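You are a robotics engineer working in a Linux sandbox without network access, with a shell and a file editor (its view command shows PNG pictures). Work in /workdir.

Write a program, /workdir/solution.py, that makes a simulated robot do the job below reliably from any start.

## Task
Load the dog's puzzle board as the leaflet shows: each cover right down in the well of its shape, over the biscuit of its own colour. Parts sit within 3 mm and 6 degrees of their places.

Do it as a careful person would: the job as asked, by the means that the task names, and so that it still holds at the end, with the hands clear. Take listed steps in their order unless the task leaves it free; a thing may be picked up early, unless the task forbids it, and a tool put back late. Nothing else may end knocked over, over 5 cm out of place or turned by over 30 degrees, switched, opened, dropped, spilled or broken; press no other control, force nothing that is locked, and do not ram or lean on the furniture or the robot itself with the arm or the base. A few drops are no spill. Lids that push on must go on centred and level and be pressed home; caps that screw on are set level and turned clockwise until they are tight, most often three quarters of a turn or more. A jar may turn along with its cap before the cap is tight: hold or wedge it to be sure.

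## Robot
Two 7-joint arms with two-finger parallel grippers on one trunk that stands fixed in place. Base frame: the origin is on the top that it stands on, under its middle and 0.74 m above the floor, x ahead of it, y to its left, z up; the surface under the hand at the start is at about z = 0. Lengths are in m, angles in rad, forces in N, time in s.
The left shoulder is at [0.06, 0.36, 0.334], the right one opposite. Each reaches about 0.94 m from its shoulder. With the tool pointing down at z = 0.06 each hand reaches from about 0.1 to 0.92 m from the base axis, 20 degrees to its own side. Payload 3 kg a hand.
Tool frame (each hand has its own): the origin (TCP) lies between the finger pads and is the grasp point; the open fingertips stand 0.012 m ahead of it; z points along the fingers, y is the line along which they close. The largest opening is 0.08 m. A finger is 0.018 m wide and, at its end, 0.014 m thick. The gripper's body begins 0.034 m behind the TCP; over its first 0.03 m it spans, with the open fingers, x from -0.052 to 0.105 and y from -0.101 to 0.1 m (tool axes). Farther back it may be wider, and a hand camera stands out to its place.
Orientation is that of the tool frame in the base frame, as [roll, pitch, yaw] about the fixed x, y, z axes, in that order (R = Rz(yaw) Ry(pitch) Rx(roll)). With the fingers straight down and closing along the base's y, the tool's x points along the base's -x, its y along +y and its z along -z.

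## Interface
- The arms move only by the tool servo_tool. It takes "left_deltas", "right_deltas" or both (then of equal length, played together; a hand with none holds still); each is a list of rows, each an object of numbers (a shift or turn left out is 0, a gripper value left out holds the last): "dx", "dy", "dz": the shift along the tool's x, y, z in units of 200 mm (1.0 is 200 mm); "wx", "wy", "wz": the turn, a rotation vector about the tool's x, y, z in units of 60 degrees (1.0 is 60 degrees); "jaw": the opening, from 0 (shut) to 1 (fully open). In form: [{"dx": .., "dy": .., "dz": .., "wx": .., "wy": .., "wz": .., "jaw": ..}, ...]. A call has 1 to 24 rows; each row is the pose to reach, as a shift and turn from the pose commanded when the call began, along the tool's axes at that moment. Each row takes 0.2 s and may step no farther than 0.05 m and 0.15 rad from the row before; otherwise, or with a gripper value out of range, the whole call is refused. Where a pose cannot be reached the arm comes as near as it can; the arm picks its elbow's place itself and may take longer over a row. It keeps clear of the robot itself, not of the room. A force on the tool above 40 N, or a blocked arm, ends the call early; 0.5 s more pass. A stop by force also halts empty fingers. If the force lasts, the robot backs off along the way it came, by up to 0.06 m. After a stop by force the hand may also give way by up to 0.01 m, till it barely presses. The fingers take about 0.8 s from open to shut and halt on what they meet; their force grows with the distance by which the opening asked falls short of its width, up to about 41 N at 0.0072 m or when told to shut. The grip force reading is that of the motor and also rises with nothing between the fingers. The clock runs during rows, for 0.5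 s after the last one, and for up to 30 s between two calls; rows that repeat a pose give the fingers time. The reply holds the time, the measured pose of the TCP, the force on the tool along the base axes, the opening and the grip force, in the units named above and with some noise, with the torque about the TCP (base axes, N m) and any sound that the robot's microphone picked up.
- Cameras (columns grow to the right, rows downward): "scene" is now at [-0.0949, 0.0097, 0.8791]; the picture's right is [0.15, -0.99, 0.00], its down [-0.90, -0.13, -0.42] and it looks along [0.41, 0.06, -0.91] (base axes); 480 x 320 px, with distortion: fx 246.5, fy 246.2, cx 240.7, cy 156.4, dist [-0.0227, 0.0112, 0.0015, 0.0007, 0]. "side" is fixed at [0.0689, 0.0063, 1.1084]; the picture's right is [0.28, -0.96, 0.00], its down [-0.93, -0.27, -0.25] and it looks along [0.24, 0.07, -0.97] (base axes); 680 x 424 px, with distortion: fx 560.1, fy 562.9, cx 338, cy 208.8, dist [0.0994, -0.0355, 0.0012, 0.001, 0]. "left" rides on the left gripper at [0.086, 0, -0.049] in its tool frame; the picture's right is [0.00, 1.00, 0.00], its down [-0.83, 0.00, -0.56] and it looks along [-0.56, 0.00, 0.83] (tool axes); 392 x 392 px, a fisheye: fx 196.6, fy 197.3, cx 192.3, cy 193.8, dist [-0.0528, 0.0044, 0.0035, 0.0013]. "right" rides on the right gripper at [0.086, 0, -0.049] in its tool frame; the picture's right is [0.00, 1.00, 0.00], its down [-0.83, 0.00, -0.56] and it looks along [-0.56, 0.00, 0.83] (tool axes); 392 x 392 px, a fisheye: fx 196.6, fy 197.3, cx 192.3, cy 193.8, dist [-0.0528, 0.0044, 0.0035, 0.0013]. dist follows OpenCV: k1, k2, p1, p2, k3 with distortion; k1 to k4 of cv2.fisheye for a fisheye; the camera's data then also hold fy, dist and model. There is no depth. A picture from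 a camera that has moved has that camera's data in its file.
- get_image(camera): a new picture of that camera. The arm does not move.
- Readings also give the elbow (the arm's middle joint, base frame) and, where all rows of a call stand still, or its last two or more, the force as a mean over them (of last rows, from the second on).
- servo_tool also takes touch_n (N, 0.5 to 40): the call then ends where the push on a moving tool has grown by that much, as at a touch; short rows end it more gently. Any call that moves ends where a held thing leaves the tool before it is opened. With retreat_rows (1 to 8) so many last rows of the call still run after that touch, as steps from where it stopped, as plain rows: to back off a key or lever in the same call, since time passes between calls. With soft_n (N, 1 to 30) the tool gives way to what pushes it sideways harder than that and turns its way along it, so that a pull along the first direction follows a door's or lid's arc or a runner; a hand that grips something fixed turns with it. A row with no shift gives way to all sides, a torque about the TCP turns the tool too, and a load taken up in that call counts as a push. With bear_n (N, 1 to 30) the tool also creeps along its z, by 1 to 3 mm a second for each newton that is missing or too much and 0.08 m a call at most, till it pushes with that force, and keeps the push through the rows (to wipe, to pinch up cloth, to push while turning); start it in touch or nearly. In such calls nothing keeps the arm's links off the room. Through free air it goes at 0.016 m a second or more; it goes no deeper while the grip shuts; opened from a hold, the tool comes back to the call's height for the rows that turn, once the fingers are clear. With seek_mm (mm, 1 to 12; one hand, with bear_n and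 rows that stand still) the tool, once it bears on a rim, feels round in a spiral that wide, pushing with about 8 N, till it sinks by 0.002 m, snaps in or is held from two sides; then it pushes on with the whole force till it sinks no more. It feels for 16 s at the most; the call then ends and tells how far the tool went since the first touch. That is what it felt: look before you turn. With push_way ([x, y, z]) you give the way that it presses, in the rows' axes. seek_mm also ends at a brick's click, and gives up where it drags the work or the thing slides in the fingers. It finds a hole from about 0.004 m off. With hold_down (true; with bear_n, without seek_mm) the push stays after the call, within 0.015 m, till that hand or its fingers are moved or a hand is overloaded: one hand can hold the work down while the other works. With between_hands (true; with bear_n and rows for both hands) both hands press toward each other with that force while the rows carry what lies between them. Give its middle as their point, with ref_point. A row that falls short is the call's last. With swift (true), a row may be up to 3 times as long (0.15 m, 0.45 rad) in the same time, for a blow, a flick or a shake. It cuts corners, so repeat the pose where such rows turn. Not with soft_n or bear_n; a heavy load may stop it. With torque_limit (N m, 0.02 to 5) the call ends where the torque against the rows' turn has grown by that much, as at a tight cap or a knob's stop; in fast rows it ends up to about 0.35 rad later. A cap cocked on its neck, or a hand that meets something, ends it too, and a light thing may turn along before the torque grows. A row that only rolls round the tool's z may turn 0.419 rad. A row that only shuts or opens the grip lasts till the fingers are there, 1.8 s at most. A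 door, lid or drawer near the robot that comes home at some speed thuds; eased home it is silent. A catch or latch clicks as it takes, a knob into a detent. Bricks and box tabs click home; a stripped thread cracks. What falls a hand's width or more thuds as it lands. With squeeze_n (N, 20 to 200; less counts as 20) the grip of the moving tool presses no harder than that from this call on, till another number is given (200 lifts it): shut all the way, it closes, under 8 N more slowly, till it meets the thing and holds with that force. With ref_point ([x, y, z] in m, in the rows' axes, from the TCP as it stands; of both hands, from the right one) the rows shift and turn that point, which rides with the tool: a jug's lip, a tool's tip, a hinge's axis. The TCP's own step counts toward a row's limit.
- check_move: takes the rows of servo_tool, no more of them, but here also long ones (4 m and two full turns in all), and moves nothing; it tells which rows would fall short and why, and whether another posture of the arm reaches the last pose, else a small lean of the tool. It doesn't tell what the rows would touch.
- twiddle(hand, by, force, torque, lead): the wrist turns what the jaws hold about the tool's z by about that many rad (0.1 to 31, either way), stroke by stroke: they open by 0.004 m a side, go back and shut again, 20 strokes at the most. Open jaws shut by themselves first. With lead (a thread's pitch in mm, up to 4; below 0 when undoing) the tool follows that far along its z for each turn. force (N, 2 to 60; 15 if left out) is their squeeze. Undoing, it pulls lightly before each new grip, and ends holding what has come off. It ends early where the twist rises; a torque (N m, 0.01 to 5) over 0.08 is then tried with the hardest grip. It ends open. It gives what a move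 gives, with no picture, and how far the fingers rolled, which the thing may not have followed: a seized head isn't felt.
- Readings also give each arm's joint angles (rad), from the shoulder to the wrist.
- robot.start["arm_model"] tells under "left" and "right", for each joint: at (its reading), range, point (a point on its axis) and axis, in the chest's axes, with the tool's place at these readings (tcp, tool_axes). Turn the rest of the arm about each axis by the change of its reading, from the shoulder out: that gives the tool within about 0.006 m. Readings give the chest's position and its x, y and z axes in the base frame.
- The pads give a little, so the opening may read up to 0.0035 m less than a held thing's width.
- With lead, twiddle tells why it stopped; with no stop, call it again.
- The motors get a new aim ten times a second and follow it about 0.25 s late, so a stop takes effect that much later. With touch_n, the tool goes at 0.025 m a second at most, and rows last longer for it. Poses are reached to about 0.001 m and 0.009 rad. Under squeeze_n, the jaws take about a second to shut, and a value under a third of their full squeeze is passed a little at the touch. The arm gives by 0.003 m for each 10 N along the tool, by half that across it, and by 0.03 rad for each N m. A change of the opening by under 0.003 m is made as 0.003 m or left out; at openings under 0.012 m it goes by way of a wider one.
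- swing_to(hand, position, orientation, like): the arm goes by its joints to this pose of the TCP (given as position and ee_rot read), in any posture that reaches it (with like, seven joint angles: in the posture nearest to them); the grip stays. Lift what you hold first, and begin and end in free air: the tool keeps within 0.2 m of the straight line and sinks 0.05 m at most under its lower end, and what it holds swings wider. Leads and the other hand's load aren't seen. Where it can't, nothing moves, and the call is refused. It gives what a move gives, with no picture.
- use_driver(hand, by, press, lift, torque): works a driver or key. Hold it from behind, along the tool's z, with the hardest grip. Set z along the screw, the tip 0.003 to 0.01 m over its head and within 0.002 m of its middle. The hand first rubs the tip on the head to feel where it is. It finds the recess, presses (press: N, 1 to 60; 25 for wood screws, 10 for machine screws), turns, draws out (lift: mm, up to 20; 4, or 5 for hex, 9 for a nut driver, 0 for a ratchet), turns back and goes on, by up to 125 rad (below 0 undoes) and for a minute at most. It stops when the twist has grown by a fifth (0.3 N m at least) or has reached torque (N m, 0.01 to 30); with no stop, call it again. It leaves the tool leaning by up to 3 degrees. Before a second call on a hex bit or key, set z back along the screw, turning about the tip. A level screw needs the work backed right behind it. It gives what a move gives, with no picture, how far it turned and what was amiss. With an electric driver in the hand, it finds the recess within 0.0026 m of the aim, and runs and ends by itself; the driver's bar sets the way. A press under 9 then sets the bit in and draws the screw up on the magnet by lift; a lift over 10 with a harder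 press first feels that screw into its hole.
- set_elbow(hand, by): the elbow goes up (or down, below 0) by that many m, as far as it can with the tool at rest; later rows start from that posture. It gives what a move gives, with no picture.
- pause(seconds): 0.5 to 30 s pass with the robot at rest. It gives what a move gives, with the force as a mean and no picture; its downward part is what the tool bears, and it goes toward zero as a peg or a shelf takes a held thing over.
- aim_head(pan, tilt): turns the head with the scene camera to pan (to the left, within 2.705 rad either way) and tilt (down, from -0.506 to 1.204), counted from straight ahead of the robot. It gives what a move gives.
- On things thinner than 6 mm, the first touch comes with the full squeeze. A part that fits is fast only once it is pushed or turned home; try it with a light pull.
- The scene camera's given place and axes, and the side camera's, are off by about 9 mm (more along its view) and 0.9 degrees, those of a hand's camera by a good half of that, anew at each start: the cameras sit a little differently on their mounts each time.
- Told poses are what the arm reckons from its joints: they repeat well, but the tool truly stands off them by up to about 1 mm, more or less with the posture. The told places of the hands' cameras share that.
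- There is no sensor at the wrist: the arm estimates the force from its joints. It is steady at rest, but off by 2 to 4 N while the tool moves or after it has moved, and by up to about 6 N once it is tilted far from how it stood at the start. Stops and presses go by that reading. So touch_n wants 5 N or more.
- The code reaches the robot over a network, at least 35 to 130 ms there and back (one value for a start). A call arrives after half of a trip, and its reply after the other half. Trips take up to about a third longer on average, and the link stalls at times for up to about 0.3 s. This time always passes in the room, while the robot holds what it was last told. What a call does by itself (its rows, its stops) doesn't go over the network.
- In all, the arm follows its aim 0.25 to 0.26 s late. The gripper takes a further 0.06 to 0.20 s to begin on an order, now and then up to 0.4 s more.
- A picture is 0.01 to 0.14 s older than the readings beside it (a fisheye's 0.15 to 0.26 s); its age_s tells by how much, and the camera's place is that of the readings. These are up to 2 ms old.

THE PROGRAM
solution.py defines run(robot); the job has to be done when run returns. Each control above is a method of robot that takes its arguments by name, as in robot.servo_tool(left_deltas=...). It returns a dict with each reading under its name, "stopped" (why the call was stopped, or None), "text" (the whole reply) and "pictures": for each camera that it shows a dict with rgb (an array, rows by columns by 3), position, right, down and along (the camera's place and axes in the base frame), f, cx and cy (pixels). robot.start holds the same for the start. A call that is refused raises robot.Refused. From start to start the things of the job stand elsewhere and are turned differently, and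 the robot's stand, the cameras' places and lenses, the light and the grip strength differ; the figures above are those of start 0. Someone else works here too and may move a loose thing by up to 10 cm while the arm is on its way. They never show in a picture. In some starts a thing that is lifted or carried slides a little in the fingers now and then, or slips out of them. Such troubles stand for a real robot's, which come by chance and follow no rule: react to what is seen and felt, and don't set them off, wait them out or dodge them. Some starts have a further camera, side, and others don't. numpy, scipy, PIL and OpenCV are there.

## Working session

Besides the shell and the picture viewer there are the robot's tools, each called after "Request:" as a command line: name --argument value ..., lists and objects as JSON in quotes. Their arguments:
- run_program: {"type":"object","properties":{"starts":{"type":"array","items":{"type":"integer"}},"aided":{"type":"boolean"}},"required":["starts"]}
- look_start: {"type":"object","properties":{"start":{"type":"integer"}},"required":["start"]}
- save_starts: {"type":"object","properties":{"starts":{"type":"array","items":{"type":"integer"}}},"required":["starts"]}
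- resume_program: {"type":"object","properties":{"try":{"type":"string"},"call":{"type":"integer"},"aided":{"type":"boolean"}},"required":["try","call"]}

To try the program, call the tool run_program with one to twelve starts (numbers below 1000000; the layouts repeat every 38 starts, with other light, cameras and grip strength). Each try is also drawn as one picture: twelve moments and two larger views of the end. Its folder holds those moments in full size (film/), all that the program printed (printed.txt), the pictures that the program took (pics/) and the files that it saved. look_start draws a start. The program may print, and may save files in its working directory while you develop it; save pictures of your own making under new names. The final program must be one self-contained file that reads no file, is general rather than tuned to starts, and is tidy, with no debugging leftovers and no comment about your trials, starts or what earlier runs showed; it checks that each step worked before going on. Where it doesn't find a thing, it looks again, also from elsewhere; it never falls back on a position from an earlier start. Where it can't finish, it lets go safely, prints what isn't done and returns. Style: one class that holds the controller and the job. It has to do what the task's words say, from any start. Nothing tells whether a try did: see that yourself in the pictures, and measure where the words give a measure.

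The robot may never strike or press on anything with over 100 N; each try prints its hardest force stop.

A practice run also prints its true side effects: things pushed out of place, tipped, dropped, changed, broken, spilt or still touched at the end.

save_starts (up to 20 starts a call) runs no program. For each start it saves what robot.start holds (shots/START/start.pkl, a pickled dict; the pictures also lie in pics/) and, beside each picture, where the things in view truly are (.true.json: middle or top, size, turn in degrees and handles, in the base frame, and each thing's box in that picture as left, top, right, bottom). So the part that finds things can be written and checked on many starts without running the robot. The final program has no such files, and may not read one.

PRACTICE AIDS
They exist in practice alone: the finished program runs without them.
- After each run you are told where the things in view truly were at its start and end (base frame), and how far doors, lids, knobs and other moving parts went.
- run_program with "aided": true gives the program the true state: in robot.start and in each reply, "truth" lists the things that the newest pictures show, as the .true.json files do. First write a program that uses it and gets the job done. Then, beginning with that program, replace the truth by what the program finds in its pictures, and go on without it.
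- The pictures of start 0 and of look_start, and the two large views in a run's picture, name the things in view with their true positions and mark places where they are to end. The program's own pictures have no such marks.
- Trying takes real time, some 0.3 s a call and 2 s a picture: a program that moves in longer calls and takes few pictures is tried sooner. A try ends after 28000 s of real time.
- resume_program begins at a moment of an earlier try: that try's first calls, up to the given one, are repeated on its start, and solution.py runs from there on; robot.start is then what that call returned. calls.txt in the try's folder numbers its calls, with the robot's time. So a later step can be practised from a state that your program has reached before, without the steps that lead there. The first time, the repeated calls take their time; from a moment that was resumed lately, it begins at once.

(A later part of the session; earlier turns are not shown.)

```bash
cd /workdir; cat > solution.py <<'E'
import numpy as np, pickle, time
from scipy.spatial.transform import Rotation as Rot
DOWN=np.diag([-1.,1,-1])
def Rz(a): return Rot.from_euler('z',a).as_matrix()
class J:
    def __init__(s,robot):
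        s.r=robot; s.last=robot.start; s.log=[]
    def pose(s,h):
        return np.array(s.last[h+'_position']), Rot.from_euler('xyz',s.last[h+'_ee_rot']).as_matrix()
    def move(s,h,p,R,jaw=None,step=0.04,**kw):
        while True:
            p0,R0=s.pose(h)
            d=R0.T@(np.array(p)-p0); w=Rot.from_matrix(R0.T@R).as_rotvec()
            n=max(1,int(np.ceil(max(np.linalg.norm(d)/step,np.linalg.norm(w)/0.14))))
            rows=[]
            for i in range(1,min(n,24)+1):
                a=d*i/n/0.2; b=w*i/n/(np.pi/3)
                r=dict(dx=a[0],dy=a[1],dz=a[2],wx=b[0],wy=b[1],wz=b[2])
                if jaw is not None: r['jaw']=jaw
                rows.append({k:float(v) for k,v in r.items()})
            s.last=s.r.servo_tool(**{h+'_deltas':rows},**kw)
            p1,R1=s.pose(h)
            print(h,np.round(p,4),'err',np.round((p1-p)*1000,1),np.round(Rot.from_matrix(R1@R.T).as_rotvec(),4),s.last['stopped'],s.last[h+'_contact_force'],list(s.last.get('pictures',{})),s.last['t'])
            if n<=24 or s.last['stopped']: break
    def pic(s,c,tag):
        o=s.r.get_image(camera=c)
        s.log.append((tag,c,o)); return o
def run(robot):
    j=J(robot)
    T=robot.start['truth']
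    print(type(T), T if isinstance(T,dict) else T[:2])
    th=T['things'] if isinstance(T,dict) else T
    get=lambda n:[t for t in th if t['name']==n]
    b=np.array(get('puzzle board')[0]['centre']); lf=np.array(get('leaflet')[0]['centre'])
    j.move('right',[0.35,-0.36,0.32],DOWN)
    print(j.last['text'])
    j.move('left',[0.35,0.36,0.32],DOWN)
    o=j.pic('scene','sc'); print(o['text']); print(o.keys())
    # leaflet
    for (x,y,z,t) in [(-0.05,0.08,0.26,0.25),(-0.05,0.0,0.26,0.25),(-0.05,-0.1,0.26,0.25),(-0.12,-0.1,0.15,0.2)]:
        j.move('left',[lf[0]+x,lf[1]+y,z],Rot.from_euler('y',-t).as_matrix()@DOWN)
        j.pic('left','leaf')
    for (x,y,z,a) in [(0,0,0.2,0),(0.03,0,0.12,0),(0,0,0.15,0.8),(0,0,0.15,-0.8),(0.045,0.1,0.08,0),(0.045,0,0.08,0),(0.045,-0.1,0.08,0),(-0.045,-0.055,0.08,0),(-0.045,0.055,0.08,0),(-0.045,0.055,0.08,-1.2),(0.04,0.055,0.08,0),(0.04,-0.055,0.08,0)]:
        j.move('left',[b[0]+x,b[1]+y,z],Rz(a)@DOWN)
        j.pic('left','board')
    j.move('left',[0.35,0.2,0.15],DOWN)
    for n in ['round cover','six-sided cover','five-sided cover']:
        c=get(n)[0]['centre']
        j.move('left',[c[0],c[1],0.12],DOWN); j.pic('left',n)
        j.move('left',[c[0]+0.03,c[1],0.075],DOWN); j.pic('left',n)
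        j.move('left',[c[0],c[1],0.12],DOWN)
    for t in get('bone biscuit'):
        c=t['centre']
        if c[1]>0:
            j.move('left',[c[0],c[1],0.1],DOWN); j.pic('left','bone')
            j.move('left',[c[0]+0.03,c[1],0.04],DOWN); j.pic('left','bone')
            j.move('left',[c[0],c[1],0.1],DOWN)
    for n in ['square cover','three-sided cover']:
        c=get(n)[0]['centre']
        j.move('right',[c[0],c[1],0.12],DOWN); j.pic('right',n)
        j.move('right',[c[0]+0.03,c[1],0.075],DOWN); j.pic('right',n)
        j.move('right',[c[0],c[1],0.12],DOWN)
    for t in get('bone biscuit'):
        c=t['centre']
        if c[1]<0:
            j.move('right',[c[0],c[1],0.1],DOWN); j.pic('right','bone')
            print(j.last['right_joint angles'])
            j.move('right',[c[0]+0.03,c[1],0.04],DOWN); j.pic('right','bone')
            j.move('right',[c[0],c[1],0.1],DOWN)
    pickle.dump(j.log,open('log.pkl','wb'))
E
```

```text
(no output)
```

Request:
run_program --starts '[0]' --aided true

```text
start 0: the program ran to its end; ended at 73 s after 86 calls; force stops 0; side effects: none; picture: runs/004_start0/film.png
truly, at the start (base frame, m): puzzle board middle [0.37, 0.045, 0.013], turned -91.0 degrees; bone biscuit middle [0.234, -0.22, 0.008], turned 64.0 degrees; round cover middle [0.353, 0.289, 0.028], turned 146.0 degrees; bone biscuit middle [0.255, 0.26, 0.008], turned 162.0 degrees; square cover middle [0.405, -0.177, 0.028], turned -111.0 degrees; bone biscuit middle [0.181, -0.384, 0.008], turned 25.0 degrees; six-sided cover middle [0.399, 0.394, 0.028], turned -67.0 degrees; bone biscuit middle [0.278, -0.166, 0.008], turned 104.0 degrees; three-sided cover middle [0.405, -0.317, 0.028], turned 139.0 degrees; bone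 biscuit middle [0.245, 0.406, 0.008], turned 69.0 degrees; five-sided cover middle [0.369, 0.506, 0.028], turned 59.0 degrees; leaflet middle [0.628, 0.079, 0.133], turned -83.0 degrees; dog toys carton middle [0.615, 0.5, 0.045], turned -93.0 degrees; dog leads carton middle [0.62, -0.39, 0.045], turned -88.0 degrees
truly, at the end (base frame, m): puzzle board middle [0.37, 0.045, 0.013], turned -91.0 degrees; bone biscuit middle [0.234, -0.22, 0.008], turned 64.0 degrees; round cover middle [0.353, 0.289, 0.028], turned 146.0 degrees; bone biscuit middle [0.255, 0.26, 0.008], turned 162.0 degrees; square cover middle [0.405, -0.177, 0.028], turned -111.0 degrees; bone biscuit middle [0.181, -0.384, 0.008], turned 25.0 degrees; six-sided cover middle [0.399, 0.394, 0.028], turned -67.0 degrees; bone biscuit middle [0.278, -0.166, 0.008], turned 104.0 degrees; three-sided cover middle [0.405, -0.317, 0.028], turned 139.0 degrees; bone biscuit middle [0.245, 0.406, 0.008], turned 69.0 degrees; five-sided cover middle [0.369, 0.506, 0.028], turned 59.0 degrees; dog toys carton middle [0.615, 0.5, 0.045], turned -93.0 degrees; dog leads carton middle [0.62, -0.39, 0.045], turned -88.0 degrees; leaflet middle [0.628, 0.079, 0.133], turned -83.0 degrees
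.4] [] 42.8
left [0.369 0.506 0.12 ] err [-1.1 -0.7  0.6] [-0.0016 -0.002   0.0056] None [0.7, -0.4, 0.7] [] 43.9
left [0.255 0.26  0.1  ] err [ 62.5 135.2  10.8] [-0.0036  0.002  -0.0004] None [1.2, -2.0, -0.9] [] 47.6
left [0.285 0.26  0.04 ] err [ 32.  133.2  69.9] [-0.0036  0.002  -0.0004] None [0.5, -1.6, -0.3] [] 48.5
left [0.255 0.26  0.1  ] err [ 62.  133.1   9.9] [-0.0036  0.002  -0.0004] None [0.5, -1.5, -0.3] [] 49.4
left [0.245 0.406 0.1  ] err [ 72.  -12.9   9.9] [-0.0036  0.002  -0.0004] None [0.5, -1.6, -0.4] [] 50.2
left [0.275 0.406 0.04 ] err [ 42.  -12.9  69.9] [-0.0036  0.002  -0.0004] None [0.5, -1.4, -0.2] [] 51.1
left [0.245 0.406 0.1  ] err [ 72.  -12.9   9.9] [-0.0036  0.002  -0.0004] None [0.6, -1.4, -0.4] [] 52.0
right [ 0.405 -0.177  0.12 ] err [-0.3 -0.7 -0.2] [-0.0036  0.004  -0.0016] None [0.8, -0.1, -0.3] [] 54.0
right [ 0.435 -0.177  0.075] err [1.4 0.2 0.1] [ 0.0016 -0.005  -0.0016] None [0.6, -0.4, 0.6] [] 55.4
right [ 0.405 -0.177  0.12 ] err [-1.1 -0.1 -0.5] [ 0.0004 -0.002   0.0006] None [1.7, 1.1, -0.6] [] 56.5
right [ 0.405 -0.317  0.12 ] err [ 0.5 -0.3  1.1] [0.0056 0.     0.0016] None [0.7, 1.1, -0.8] [] 57.8
right [ 0.435 -0.317  0.075] err [ 0.1  0.1 -1.6] [-0.0066  0.007  -0.0006] None [-0.6, -1.5, 1.8] [] 58.9
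right [ 0.405 -0.317  0.12 ] err [-0.6  0.1  0.6] [ 0.0016 -0.005  -0.0016] None [0.9, 0.0, -0.1] [] 60.0
right [ 0.234 -0.22   0.1  ] err [ 61.1 -33.4   7.2] [-0.0016  0.003   0.0036] None [0.5, 0.7, -0.5] [] 65.0
[-0.572, -1.319, 1.599, 3.03, 1.567, 1.321, -0.459]
right [ 0.264 -0.22   0.04 ] err [-0.3  0.2  0.6] [-0.0016 -0.003   0.0016] None [1.9, -0.8, -1.2] [] 66.3
right [ 0.234 -0.22   0.1  ] err [ 20.2   0.5 -38.7] [-0.0006  0.     -0.0036] None [1.3, 0.8, -0.8] [] 67.5
right [ 0.181 -0.384  0.1  ] err [ 73.2 163.5 -38.8] [-0.0006  0.     -0.0036] None [0.9, 0.8, -0.7] [] 68.3
[-0.565, -0.588, 1.737, 3.03, 1.567, 0.578, -0.36]
right [ 0.211 -0.384  0.04 ] err [ 43.2 162.6  19.9] [-0.0006  0.     -0.0056] None [0.9, 1.4, 0.2] [] 69.2
right [ 0.181 -0.384  0.1  ] err [ 73.2 161.6 -39.9] [-0.0006  0.     -0.0056] None [1.5, 0.9, 0.4] [] 70.1
right [ 0.278 -0.166  0.1  ] err [-0.9 -0.2  0.3] [-0.0036 -0.      0.0036] None [0.7, -0.2, -0.1] [] 71.1
[-0.405, -0.634, 1.503, 2.948, 1.248, 0.672, -0.091]
right [ 0.308 -0.166  0.04 ] err [0.7 0.4 0.4] [0.0056 0.002  0.0056] None [0.3, 0.0, 1.0] [] 72.2
right [ 0.278 -0.166  0.1  ] err [-0.2 -0.1 -1.4] [ 0.0016 -0.002  -0.0066] None [1.7, 0.7, -0.4] [] 73.3
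```

```bash
cd /workdir; ls runs/004_start0 runs/004_start0/pics | head -30; head -c 5000 runs/004_start0/printed.txt; head -20 runs/004_start0/calls.txt; python3 -c "
import pickle,cv2,numpy as np
L=pickle.load(open('runs/004_start0/log.pkl','rb'))
ims=[o['pictures'][c]['rgb'][::-1,::-1,::-1] for t,c,o in L if t=='leaf']
ims=[cv2.resize(i,None,fx=2.4,fy=2.4,interpolation=cv2.INTER_CUBIC) for i in ims]
cv2.imwrite('v/a.png',np.vstack([np.hstack(ims[:2]),np.hstack(ims[2:])]))
ims=[o['pictures'][c]['rgb'][::-1,::-1,::-1] for t,c,o in L if t=='board']
cv2.imwrite('v/b.png',np.vstack([np.hstack(ims[i*4:i*4+4]) for i in range(3)]))
"
```

```text
runs/004_start0:
calls.txt
film
film.png
log.pkl
pics
printed.txt
solution.py

runs/004_start0/pics:
000_left.json
000_left.png
000_right.json
000_right.png
000_scene.json
000_scene.png
000_side.json
000_side.png
003_scene.json
003_scene.png
005_left.json
005_left.png
007_left.json
007_left.png
009_left.json
009_left.png
012_left.json
012_left.png
014_left.json
014_left.png
<class 'list'> [{'name': 'puzzle board', 'centre': [0.37, 0.045, 0.013], 'size': [0.32, 0.22, 0.026], 'yaw': -91.0, 'tilt': 0, 'foot_top_z': [0.0, 0.026]}, {'name': 'bone biscuit', 'centre': [0.234, -0.22, 0.008], 'size': [0.036, 0.018, 0.015], 'yaw': 64.0, 'tilt': 0, 'foot_top_z': [0.0, 0.015]}]
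right [ 0.35 -0.36  0.32] err [-0.8  0.4 -0.2] [ 0.0056 -0.002  -0.0006] None [1.7, 1.0, -0.2] [] 2.6
t: 2.6
left_position: [0.4669, 0.3514, 0.321]
left_ee_rot: [-3.141, 0.0, 3.141]
left_contact_force: [-0.4, -0.7, 1.2]
left_moment: [0.08, -0.1, 0.03]
left_opening: 0.0801
left_grip_force: 0.1
left_joint angles: [0.002, -0.417, 0.019, 2.531, 0.009, 1.028, 0.014]
left_elbow: [0.0081, 0.359, 0.656]
right_position: [0.3492, -0.3596, 0.3198]
right_ee_rot: [3.136, 0.002, 3.141]
right_contact_force: [1.7, 1.0, -0.2]
right_moment: [-0.02, 0.34, -0.31]
right_opening: 0.0801
right_grip_force: 0.0
right_joint angles: [0.215, -0.871, -0.204, 2.833, -0.164, 1.173, 0.147]
right_elbow: [-0.122, -0.417, 0.599]
right joints allow a turn about the tool's z of: [2.618, -4.538]
chest position: [0.0001, 0.0001, 0.3341]
chest axes: [[1.0, -0.0001, 0.0], [0.0001, 1.0, 0.0], [0.0, 0.0, 1.0]]
head pan, tilt: [0.147, 1.138]
left [0.35 0.36 0.32] err [ 0.2 -0.1  0.1] [-0.0006 -0.005   0.0006] None [-0.1, -1.9, -2.3] [] 3.8
taken
dict_keys(['stopped', 'text', 'taken', 'truth', 'pictures'])
left [0.578 0.159 0.26 ] err [-0.7 -0.2 -1.3] [0.0064 0.011  0.    ] None [-1.1, 0.6, -0.7] [] 6.1
left [0.578 0.079 0.26 ] err [ 0.3 -0.3  0.7] [-0.0025 -0.001   0.0009] None [0.6, 0.6, 0.2] [] 7.2
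left [ 0.578 -0.021  0.26 ] err [-0.3 -0.3 -0.2] [-0.0025 -0.001   0.0009] None [-0.1, -0.8, 0.3] [] 8.4
left [ 0.508 -0.021  0.15 ] err [-0.3  0.6 -0.4] [-0.0035 -0.003   0.0009] None [1.1, 0.3, 0.8] [] 9.9
left [0.37  0.045 0.2  ] err [0.4 0.8 0. ] [ 0.0006 -0.005  -0.0016] None [-0.4, -0.5, 0.0] [] 11.6
left [0.4   0.045 0.12 ] err [-0.2 -0.8 -0.3] [ 0.0066  0.002  -0.0036] None [1.3, -1.5, 1.3] [] 12.9
left [0.37  0.045 0.15 ] err [0.  0.7 0.5] [-0.0033  0.0009  0.0046] None [-0.1, 0.5, 1.7] [] 14.8
left [0.37  0.045 0.15 ] err [ 0.8  0.3 -0.3] [-0.0011  0.004  -0.0056] None [0.2, -0.2, 0.3] [] 17.9
left [0.415 0.145 0.08 ] err [-1.2  0.5  0.4] [-0.0016  0.002   0.0066] None [-1.3, 0.1, 1.0] [] 19.8
left [0.415 0.045 0.08 ] err [-0.2 -0.2 -0.1] [ 0.0036 -0.007  -0.0026] None [0.0, -0.2, 0.4] [] 21.1
left [ 0.415 -0.055  0.08 ] err [ 0.4 -0.2  0.3] [ 0.0016  0.004  -0.0036] None [1.2, -0.3, 1.1] [] 22.4
left [ 0.325 -0.01   0.08 ] err [-0.4  0.  -0.5] [-0.0076 -0.004   0.0066] None [0.8, -1.0, -1.1] [] 23.7
left [0.325 0.1   0.08 ] err [ 0.9 -0.2  0.6] [ 0.0006 -0.     -0.0036] None [-0.4, 0.9, 1.3] [] 25.1
left [0.325 0.1   0.08 ] err [ 0.1 -0.4  0. ] [ 0.0032 -0.0026 -0.0046] None [0.8, 1.2, 0.3] [] 27.6
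left [0.41 0.1  0.08] err [-0.3  0.8 -1. ] [0.0016 0.002  0.0056] None [0.1, -0.2, 1.9] [] 30.1
left [ 0.41 -0.01  0.08] err [-0.5  0.   0.6] [0.0056 0.002  0.0016] None [0.9, -0.4, 0.1] [] 31.3
left [0.35 0.2  0.15] err [ 0.5  0.4 -1.3] [-0.0086  0.002  -0.0016] None [-1.4, -1.1, 0.0] [] 33.4
left [0.353 0.289 0.12 ] err [0.4 0.7 0.5] [-0.0004 -0.002  -0.0056] None [-1.0, -1.2, 1.5] [] 34.7
left [0.383 0.289 0.075] err [ 0.  -0.6 -0.1] [0.0036 0.     0.0036] None [0.8, 0.2, -0.3] [] 35.8
left [0.353 0.289 0.12 ] err [ 0.2  0.4 -0.5] [ 0.0016 -0.003   0.0056] None [0.8, -1.9, -1.3] [] 36.9
left [0.399 0.394 0.12 ] err [ 0.5 -0.3  0. ] [-0.0086  0.005  -0.0056] None [1.4, -1.9, -1.2] [] 38.1
left [0.429 0.394 0.075] err [0.7 0.1 0.5] [ 0.0036  0.002  -0.0016] None [-1.1, 0.1, 1.2] [] 39.2
left [0.399 0.394 0.12 ] err [-1.4 -0.2 -1.1] [ 0.0056 -0.003  -0.0016] None [1.2, 0.3, 1.2] [] 40.3
left [0.369 0.506 0.12 ] err [-0.3  0.   0.5] [-0.0046 -0.002   0.0036] None [0.3, 0.1, 0.7] [] 41.5
left [0.399 0.506 0.075] err [ 0.8  0.6 -0.8] [ 0.0036  0.003  -0.0036] None [0.8, 0.0, 0.4] [] 42.8
left [0.369 0.506 0.12 ] err [-1.1 -0.7  0.6] [-0.0016 -0.002   0.0056] None [0.7, -0.4, 0.7] [] 43.9
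left [0.255 0.26  0.1  ] err [ 62.5 135.2  10.8] [-0.0036  0.002  -0.0004] None [1.2, -2.0, -0.9] [] 47.6
left [0.285 0.26  0.04 ] err [ 32.  133.2  69.9] [-0.0036  0.002  -0.0004] None [0.5, -1.6, -0.3] [] 48.5
left [0.255 0.26  0.1  ] err [ 62.  133.1   9.9] [-0.0036  0.002  -0.0004] None [0.5, -1.5, -0.3] [] 49.4
left [0.245 0.406 0.1  ] err [ 72.  -12.9   9.9] [-0.0036  0.002  -0.0004] None [0.5, -1.6, -0.4] [] 50.2
left [0.275 0.406 0.04 ] err [ 42.  -12.9  69.9] [-0.0036  0.002  -0.0004] None [0.5, -1.4, -0.2] [] 51.1
left [0.245 0.406 0.1  ] err [ 72.  -12.9   9.9] [-0.0036  0.002  -0.0004] None [0.6, -1.4, -0.4] [] 52.0
right [ 0.405 -0.177  0.12 ] err [-0.3 -0.7 -0.2] [-0.0036  0.004  -0.0016] None [0.8, -0.1, -0.3] [] 54.0
right [ 0.435 -0.177  0.075] err [1.4 0.2 0.1] [ 0.0016 -0.005  -0.0016] None [0.6, -0.4, 0.6] [] 55.4
right [ 0.405 -0.177  0.12 ] err [-1.1 -0.1 -0.5] [ 0.0004 -0.002   0.0006] None [1.7, 1.1, -0.6] [] 56.5
right [ 0.405 -0.317  0.12 ] err [ 0.5 1 2.6 s servo_tool
2 3.8 s servo_tool
3 3.9 s get_image
4 6.1 s servo_tool
5 6.2 s get_image
6 7.2 s servo_tool
7 7.2 s get_image
8 8.4 s servo_tool
9 8.5 s get_image
10 9.9 s servo_tool
11 10.0 s get_image
12 11.6 s servo_tool
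13 11.7 s get_image
14 12.9 s servo_tool
15 13.0 s get_image
16 14.8 s servo_tool
17 14.9 s get_image
18 17.9 s servo_tool
19 18.0 s get_image
20 19.8 s servo_tool
```

View /workdir/v/a.png

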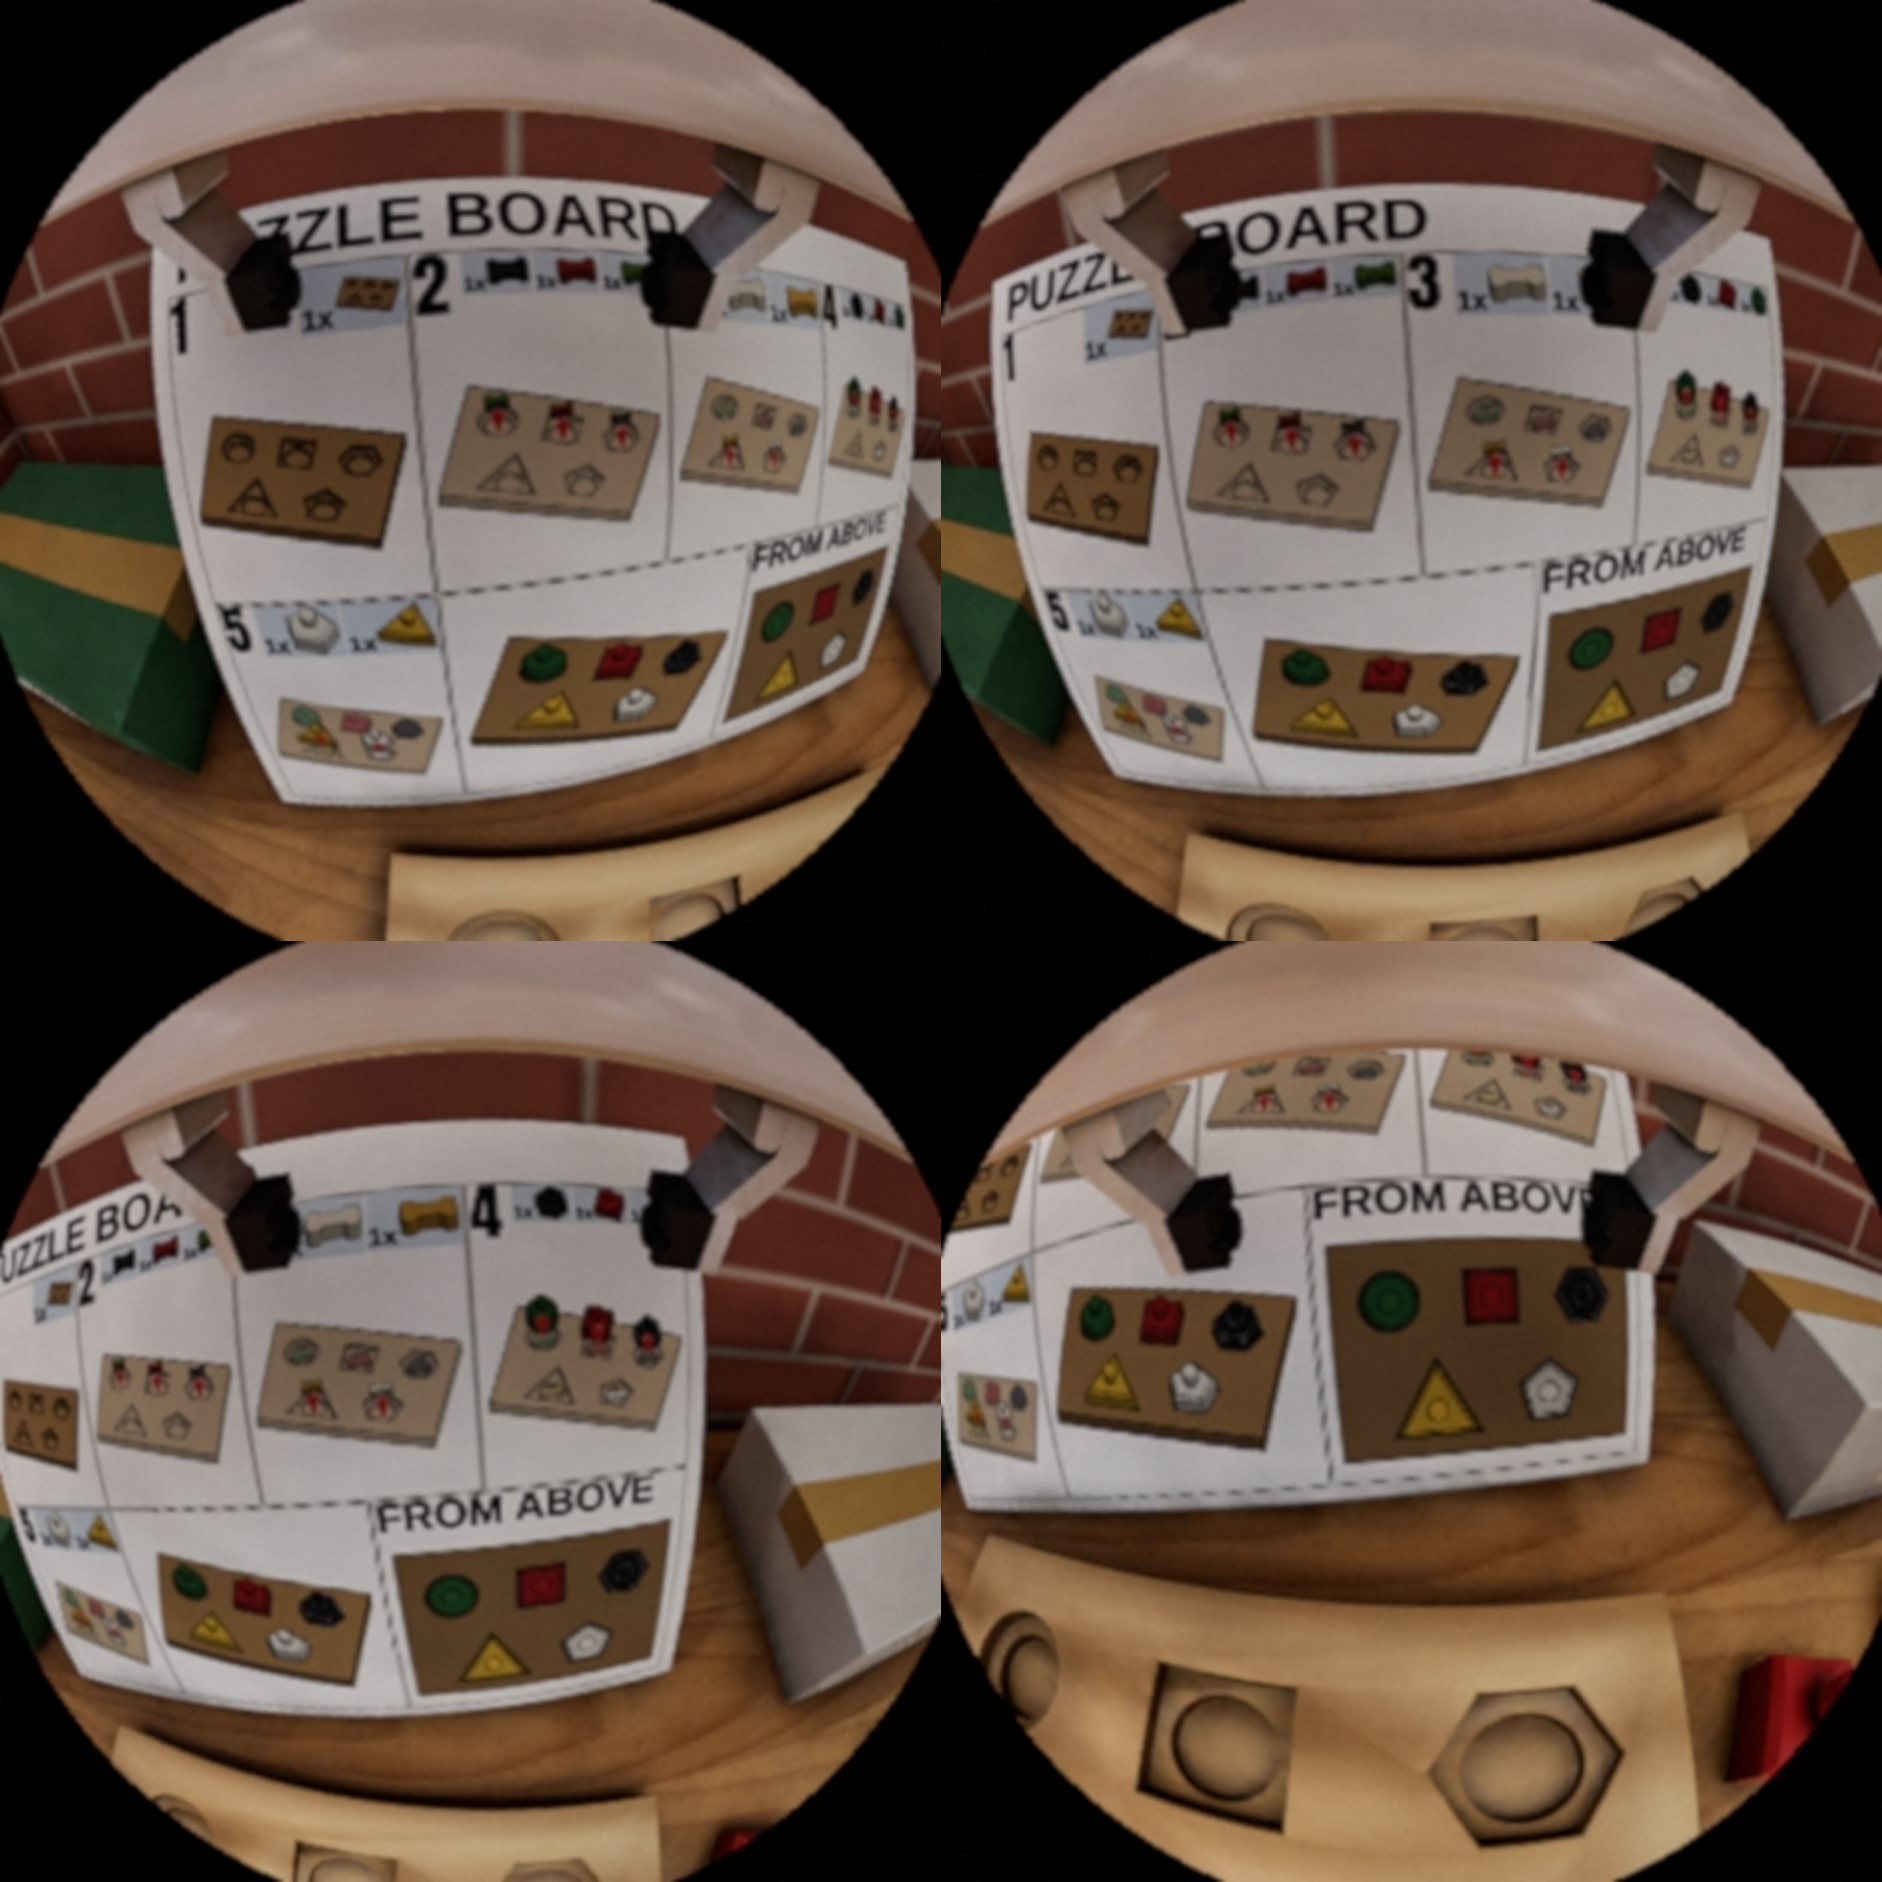

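View /workdir/v/b.png

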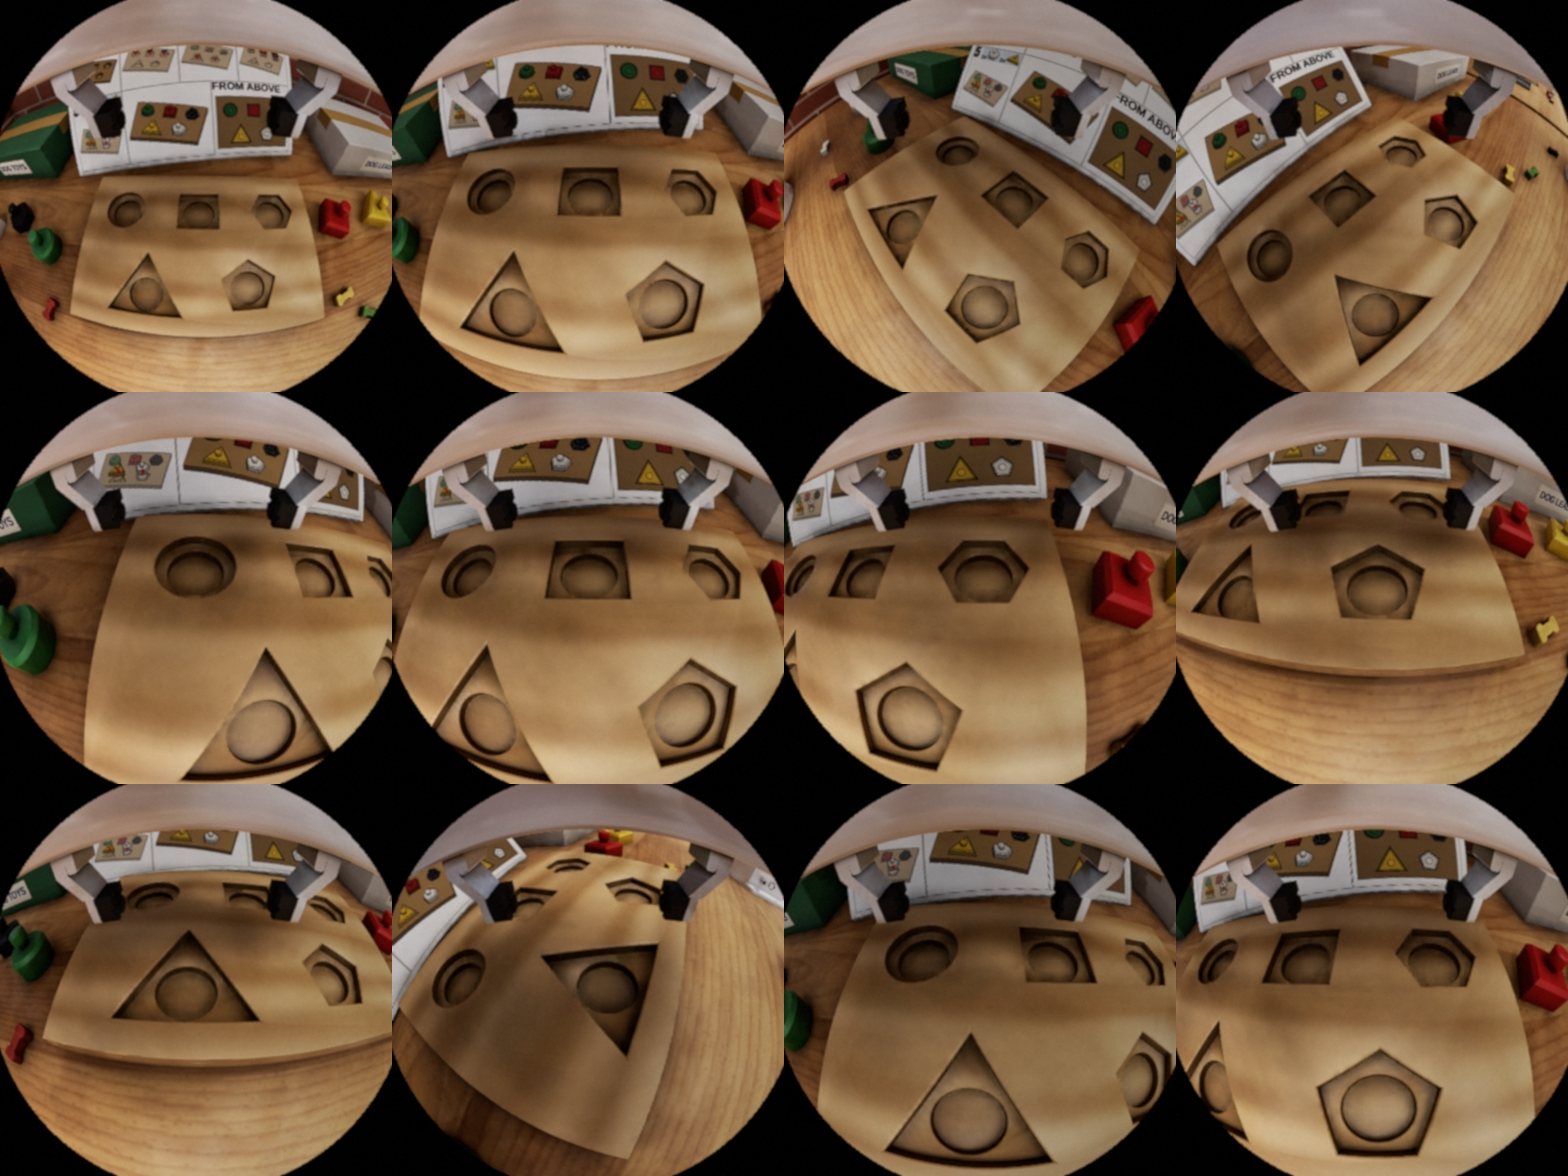

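```bash
cd /workdir; python3 -c "
import pickle,cv2,numpy as np
L=pickle.load(open('runs/004_start0/log.pkl','rb'))
ims=[o['pictures'][c]['rgb'][::-1,::-1,::-1] for t,c,o in L if 'cover' in t]
b=[o['pictures'][c]['rgb'][::-1,::-1,::-1] for t,c,o in L if t=='bone']
ims=ims+[b[5],b[8],b[9]]
ims=[cv2.resize(i[100:290,100:290],None,fx=2,fy=2,interpolation=cv2.INTER_CUBIC) for i in ims]
ims+=[ims[0]*0]*3
cv2.imwrite('v/b.png',np.vstack([np.hstack(ims[i*4:i*4+4]) for i in range(4)]))
ims=[o['pictures'][c]['rgb'][::-1,::-1,::-1] for t,c,o in L if t=='leaf']
a=cv2.resize(ims[0][140:230,170:350],None,fx=8,fy=8,interpolation=cv2.INTER_LANCZOS4)
b=cv2.resize(ims[1][140:230,100:280+15][:,15:],None,fx=8,fy=8,interpolation=cv2.INTER_LANCZOS4)
cv2.imwrite('v/a.png',np.vstack([a,b]))
"
```

```text
(no output)
```

View /workdir/v/b.png

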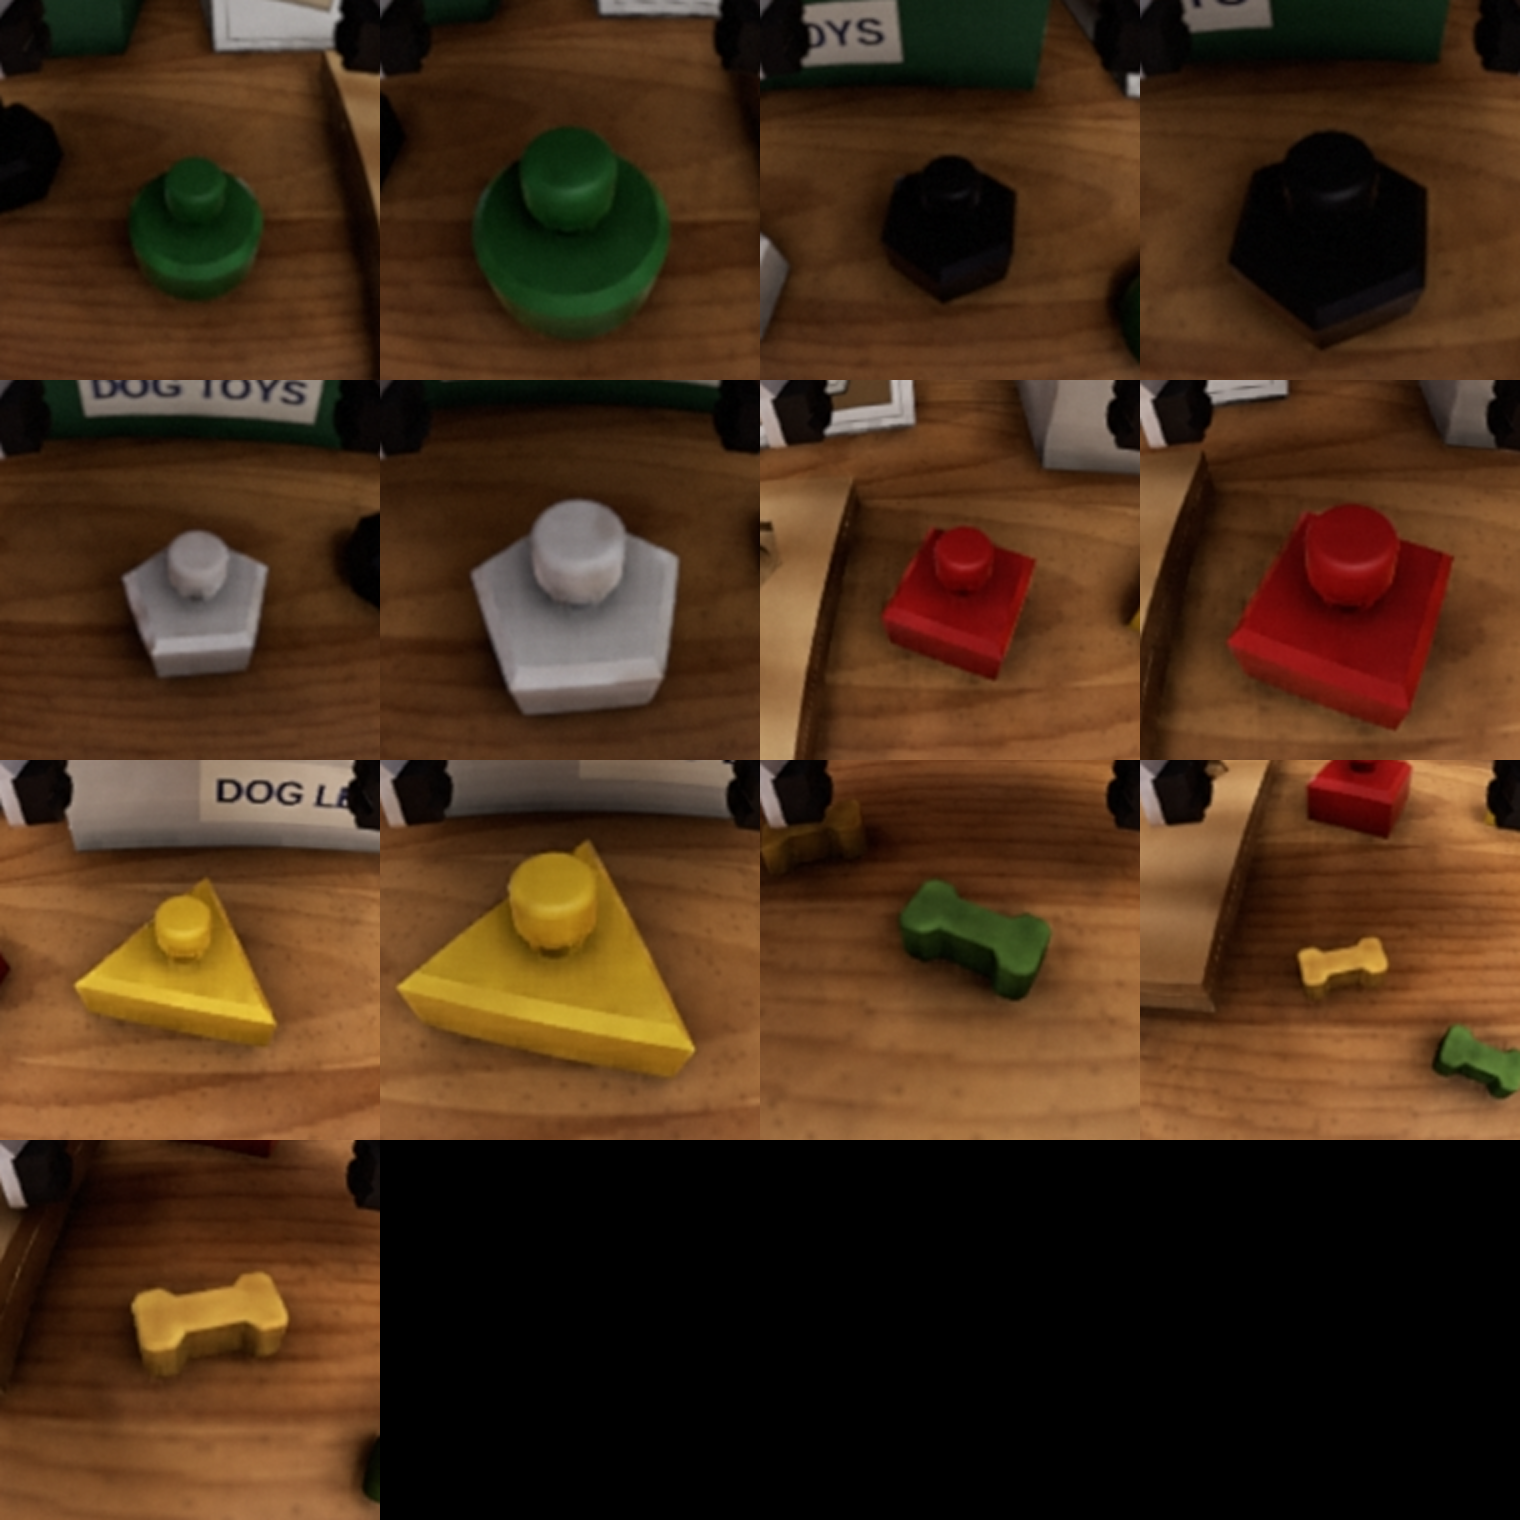

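```bash
cd /workdir; mkdir -p dev; cat > dev/cam.py <<'E'
import numpy as np, cv2
from scipy.spatial.transform import Rotation as Rot
class View:
    def __init__(s,p,fix=None):
        s.rgb=p['rgb']; s.p=p
        s.c0=np.array(p['position'],float)
        A=np.array([p['right'],p['down'],p['along']],float).T
        u,_,vt=np.linalg.svd(A); s.R0=u@vt
        s.f=np.array([p['f'],p.get('fy',p['f'])]); s.cc=np.array([p['cx'],p['cy']]); s.k=np.array(p['dist']); s.fish=p['model']=='fisheye'
        s.set(np.zeros(6) if fix is None else fix)
    def set(s,x):
        s.c=s.c0+s.R0@x[:3]; s.R=s.R0@Rot.from_rotvec(x[3:6]).as_matrix()
    def proj(s,P):
        q=(P-s.c)@s.R
        if s.fish:
            r=np.hypot(q[...,0],q[...,1])+1e-12; t=np.arctan2(r,q[...,2]); t2=t*t; k=s.k
            d=t*(1+t2*(k[0]+t2*(k[1]+t2*(k[2]+t2*k[3]))))
            return q[...,:2]*(d/r)[...,None]*s.f+s.cc
        x=q[...,0]/q[...,2]; y=q[...,1]/q[...,2]; r2=x*x+y*y; k1,k2,p1,p2,k3=s.k
        g=1+r2*(k1+r2*(k2+r2*k3))
        return np.stack([x*g+2*p1*x*y+p2*(r2+2*x*x),y*g+p1*(r2+2*y*y)+2*p2*x*y],-1)*s.f+s.cc
    def sample(s,P,img=None):
        uv=s.proj(P).astype(np.float32)
        return cv2.remap(s.rgb if img is None else img,uv[...,0],uv[...,1],cv2.INTER_CUBIC)
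def Rz(a): return Rot.from_euler('z',a).as_matrix()
E
cat > dev/r1.py <<'E'
import sys; sys.path.insert(0,'dev')
from cam import *
import pickle
L=pickle.load(open('runs/004_start0/log.pkl','rb'))
V=[View(o['pictures'][c]) for t,c,o in L if t=='board']
X,Y=np.meshgrid(np.arange(-.18,.18,.0004),np.arange(.13,-.13,-.0004))
P=np.stack([X,Y,0*X+.026],-1)@Rz(np.radians(-91)).T+[.37,.045,0]
ims=[v.sample(P)[...,::-1].copy() for v in V]
for im in ims:
    for x in np.arange(-.15,.16,.05): cv2.line(im,(int(round((x+.18)/.0004)),0),(int(round((x+.18)/.0004)),700),(255,255,0),1)
    for y in np.arange(-.1,.11,.05): cv2.line(im,(0,int(round((.13-y)/.0004))),(900,int(round((.13-y)/.0004))),(255,255,0),1)
cv2.imwrite('v/a.png',np.vstack([np.hstack([ims[0],ims[1]]),np.hstack([ims[2],ims[10]])]))
E
python3 dev/r1.py
```

```text
(no output)
```

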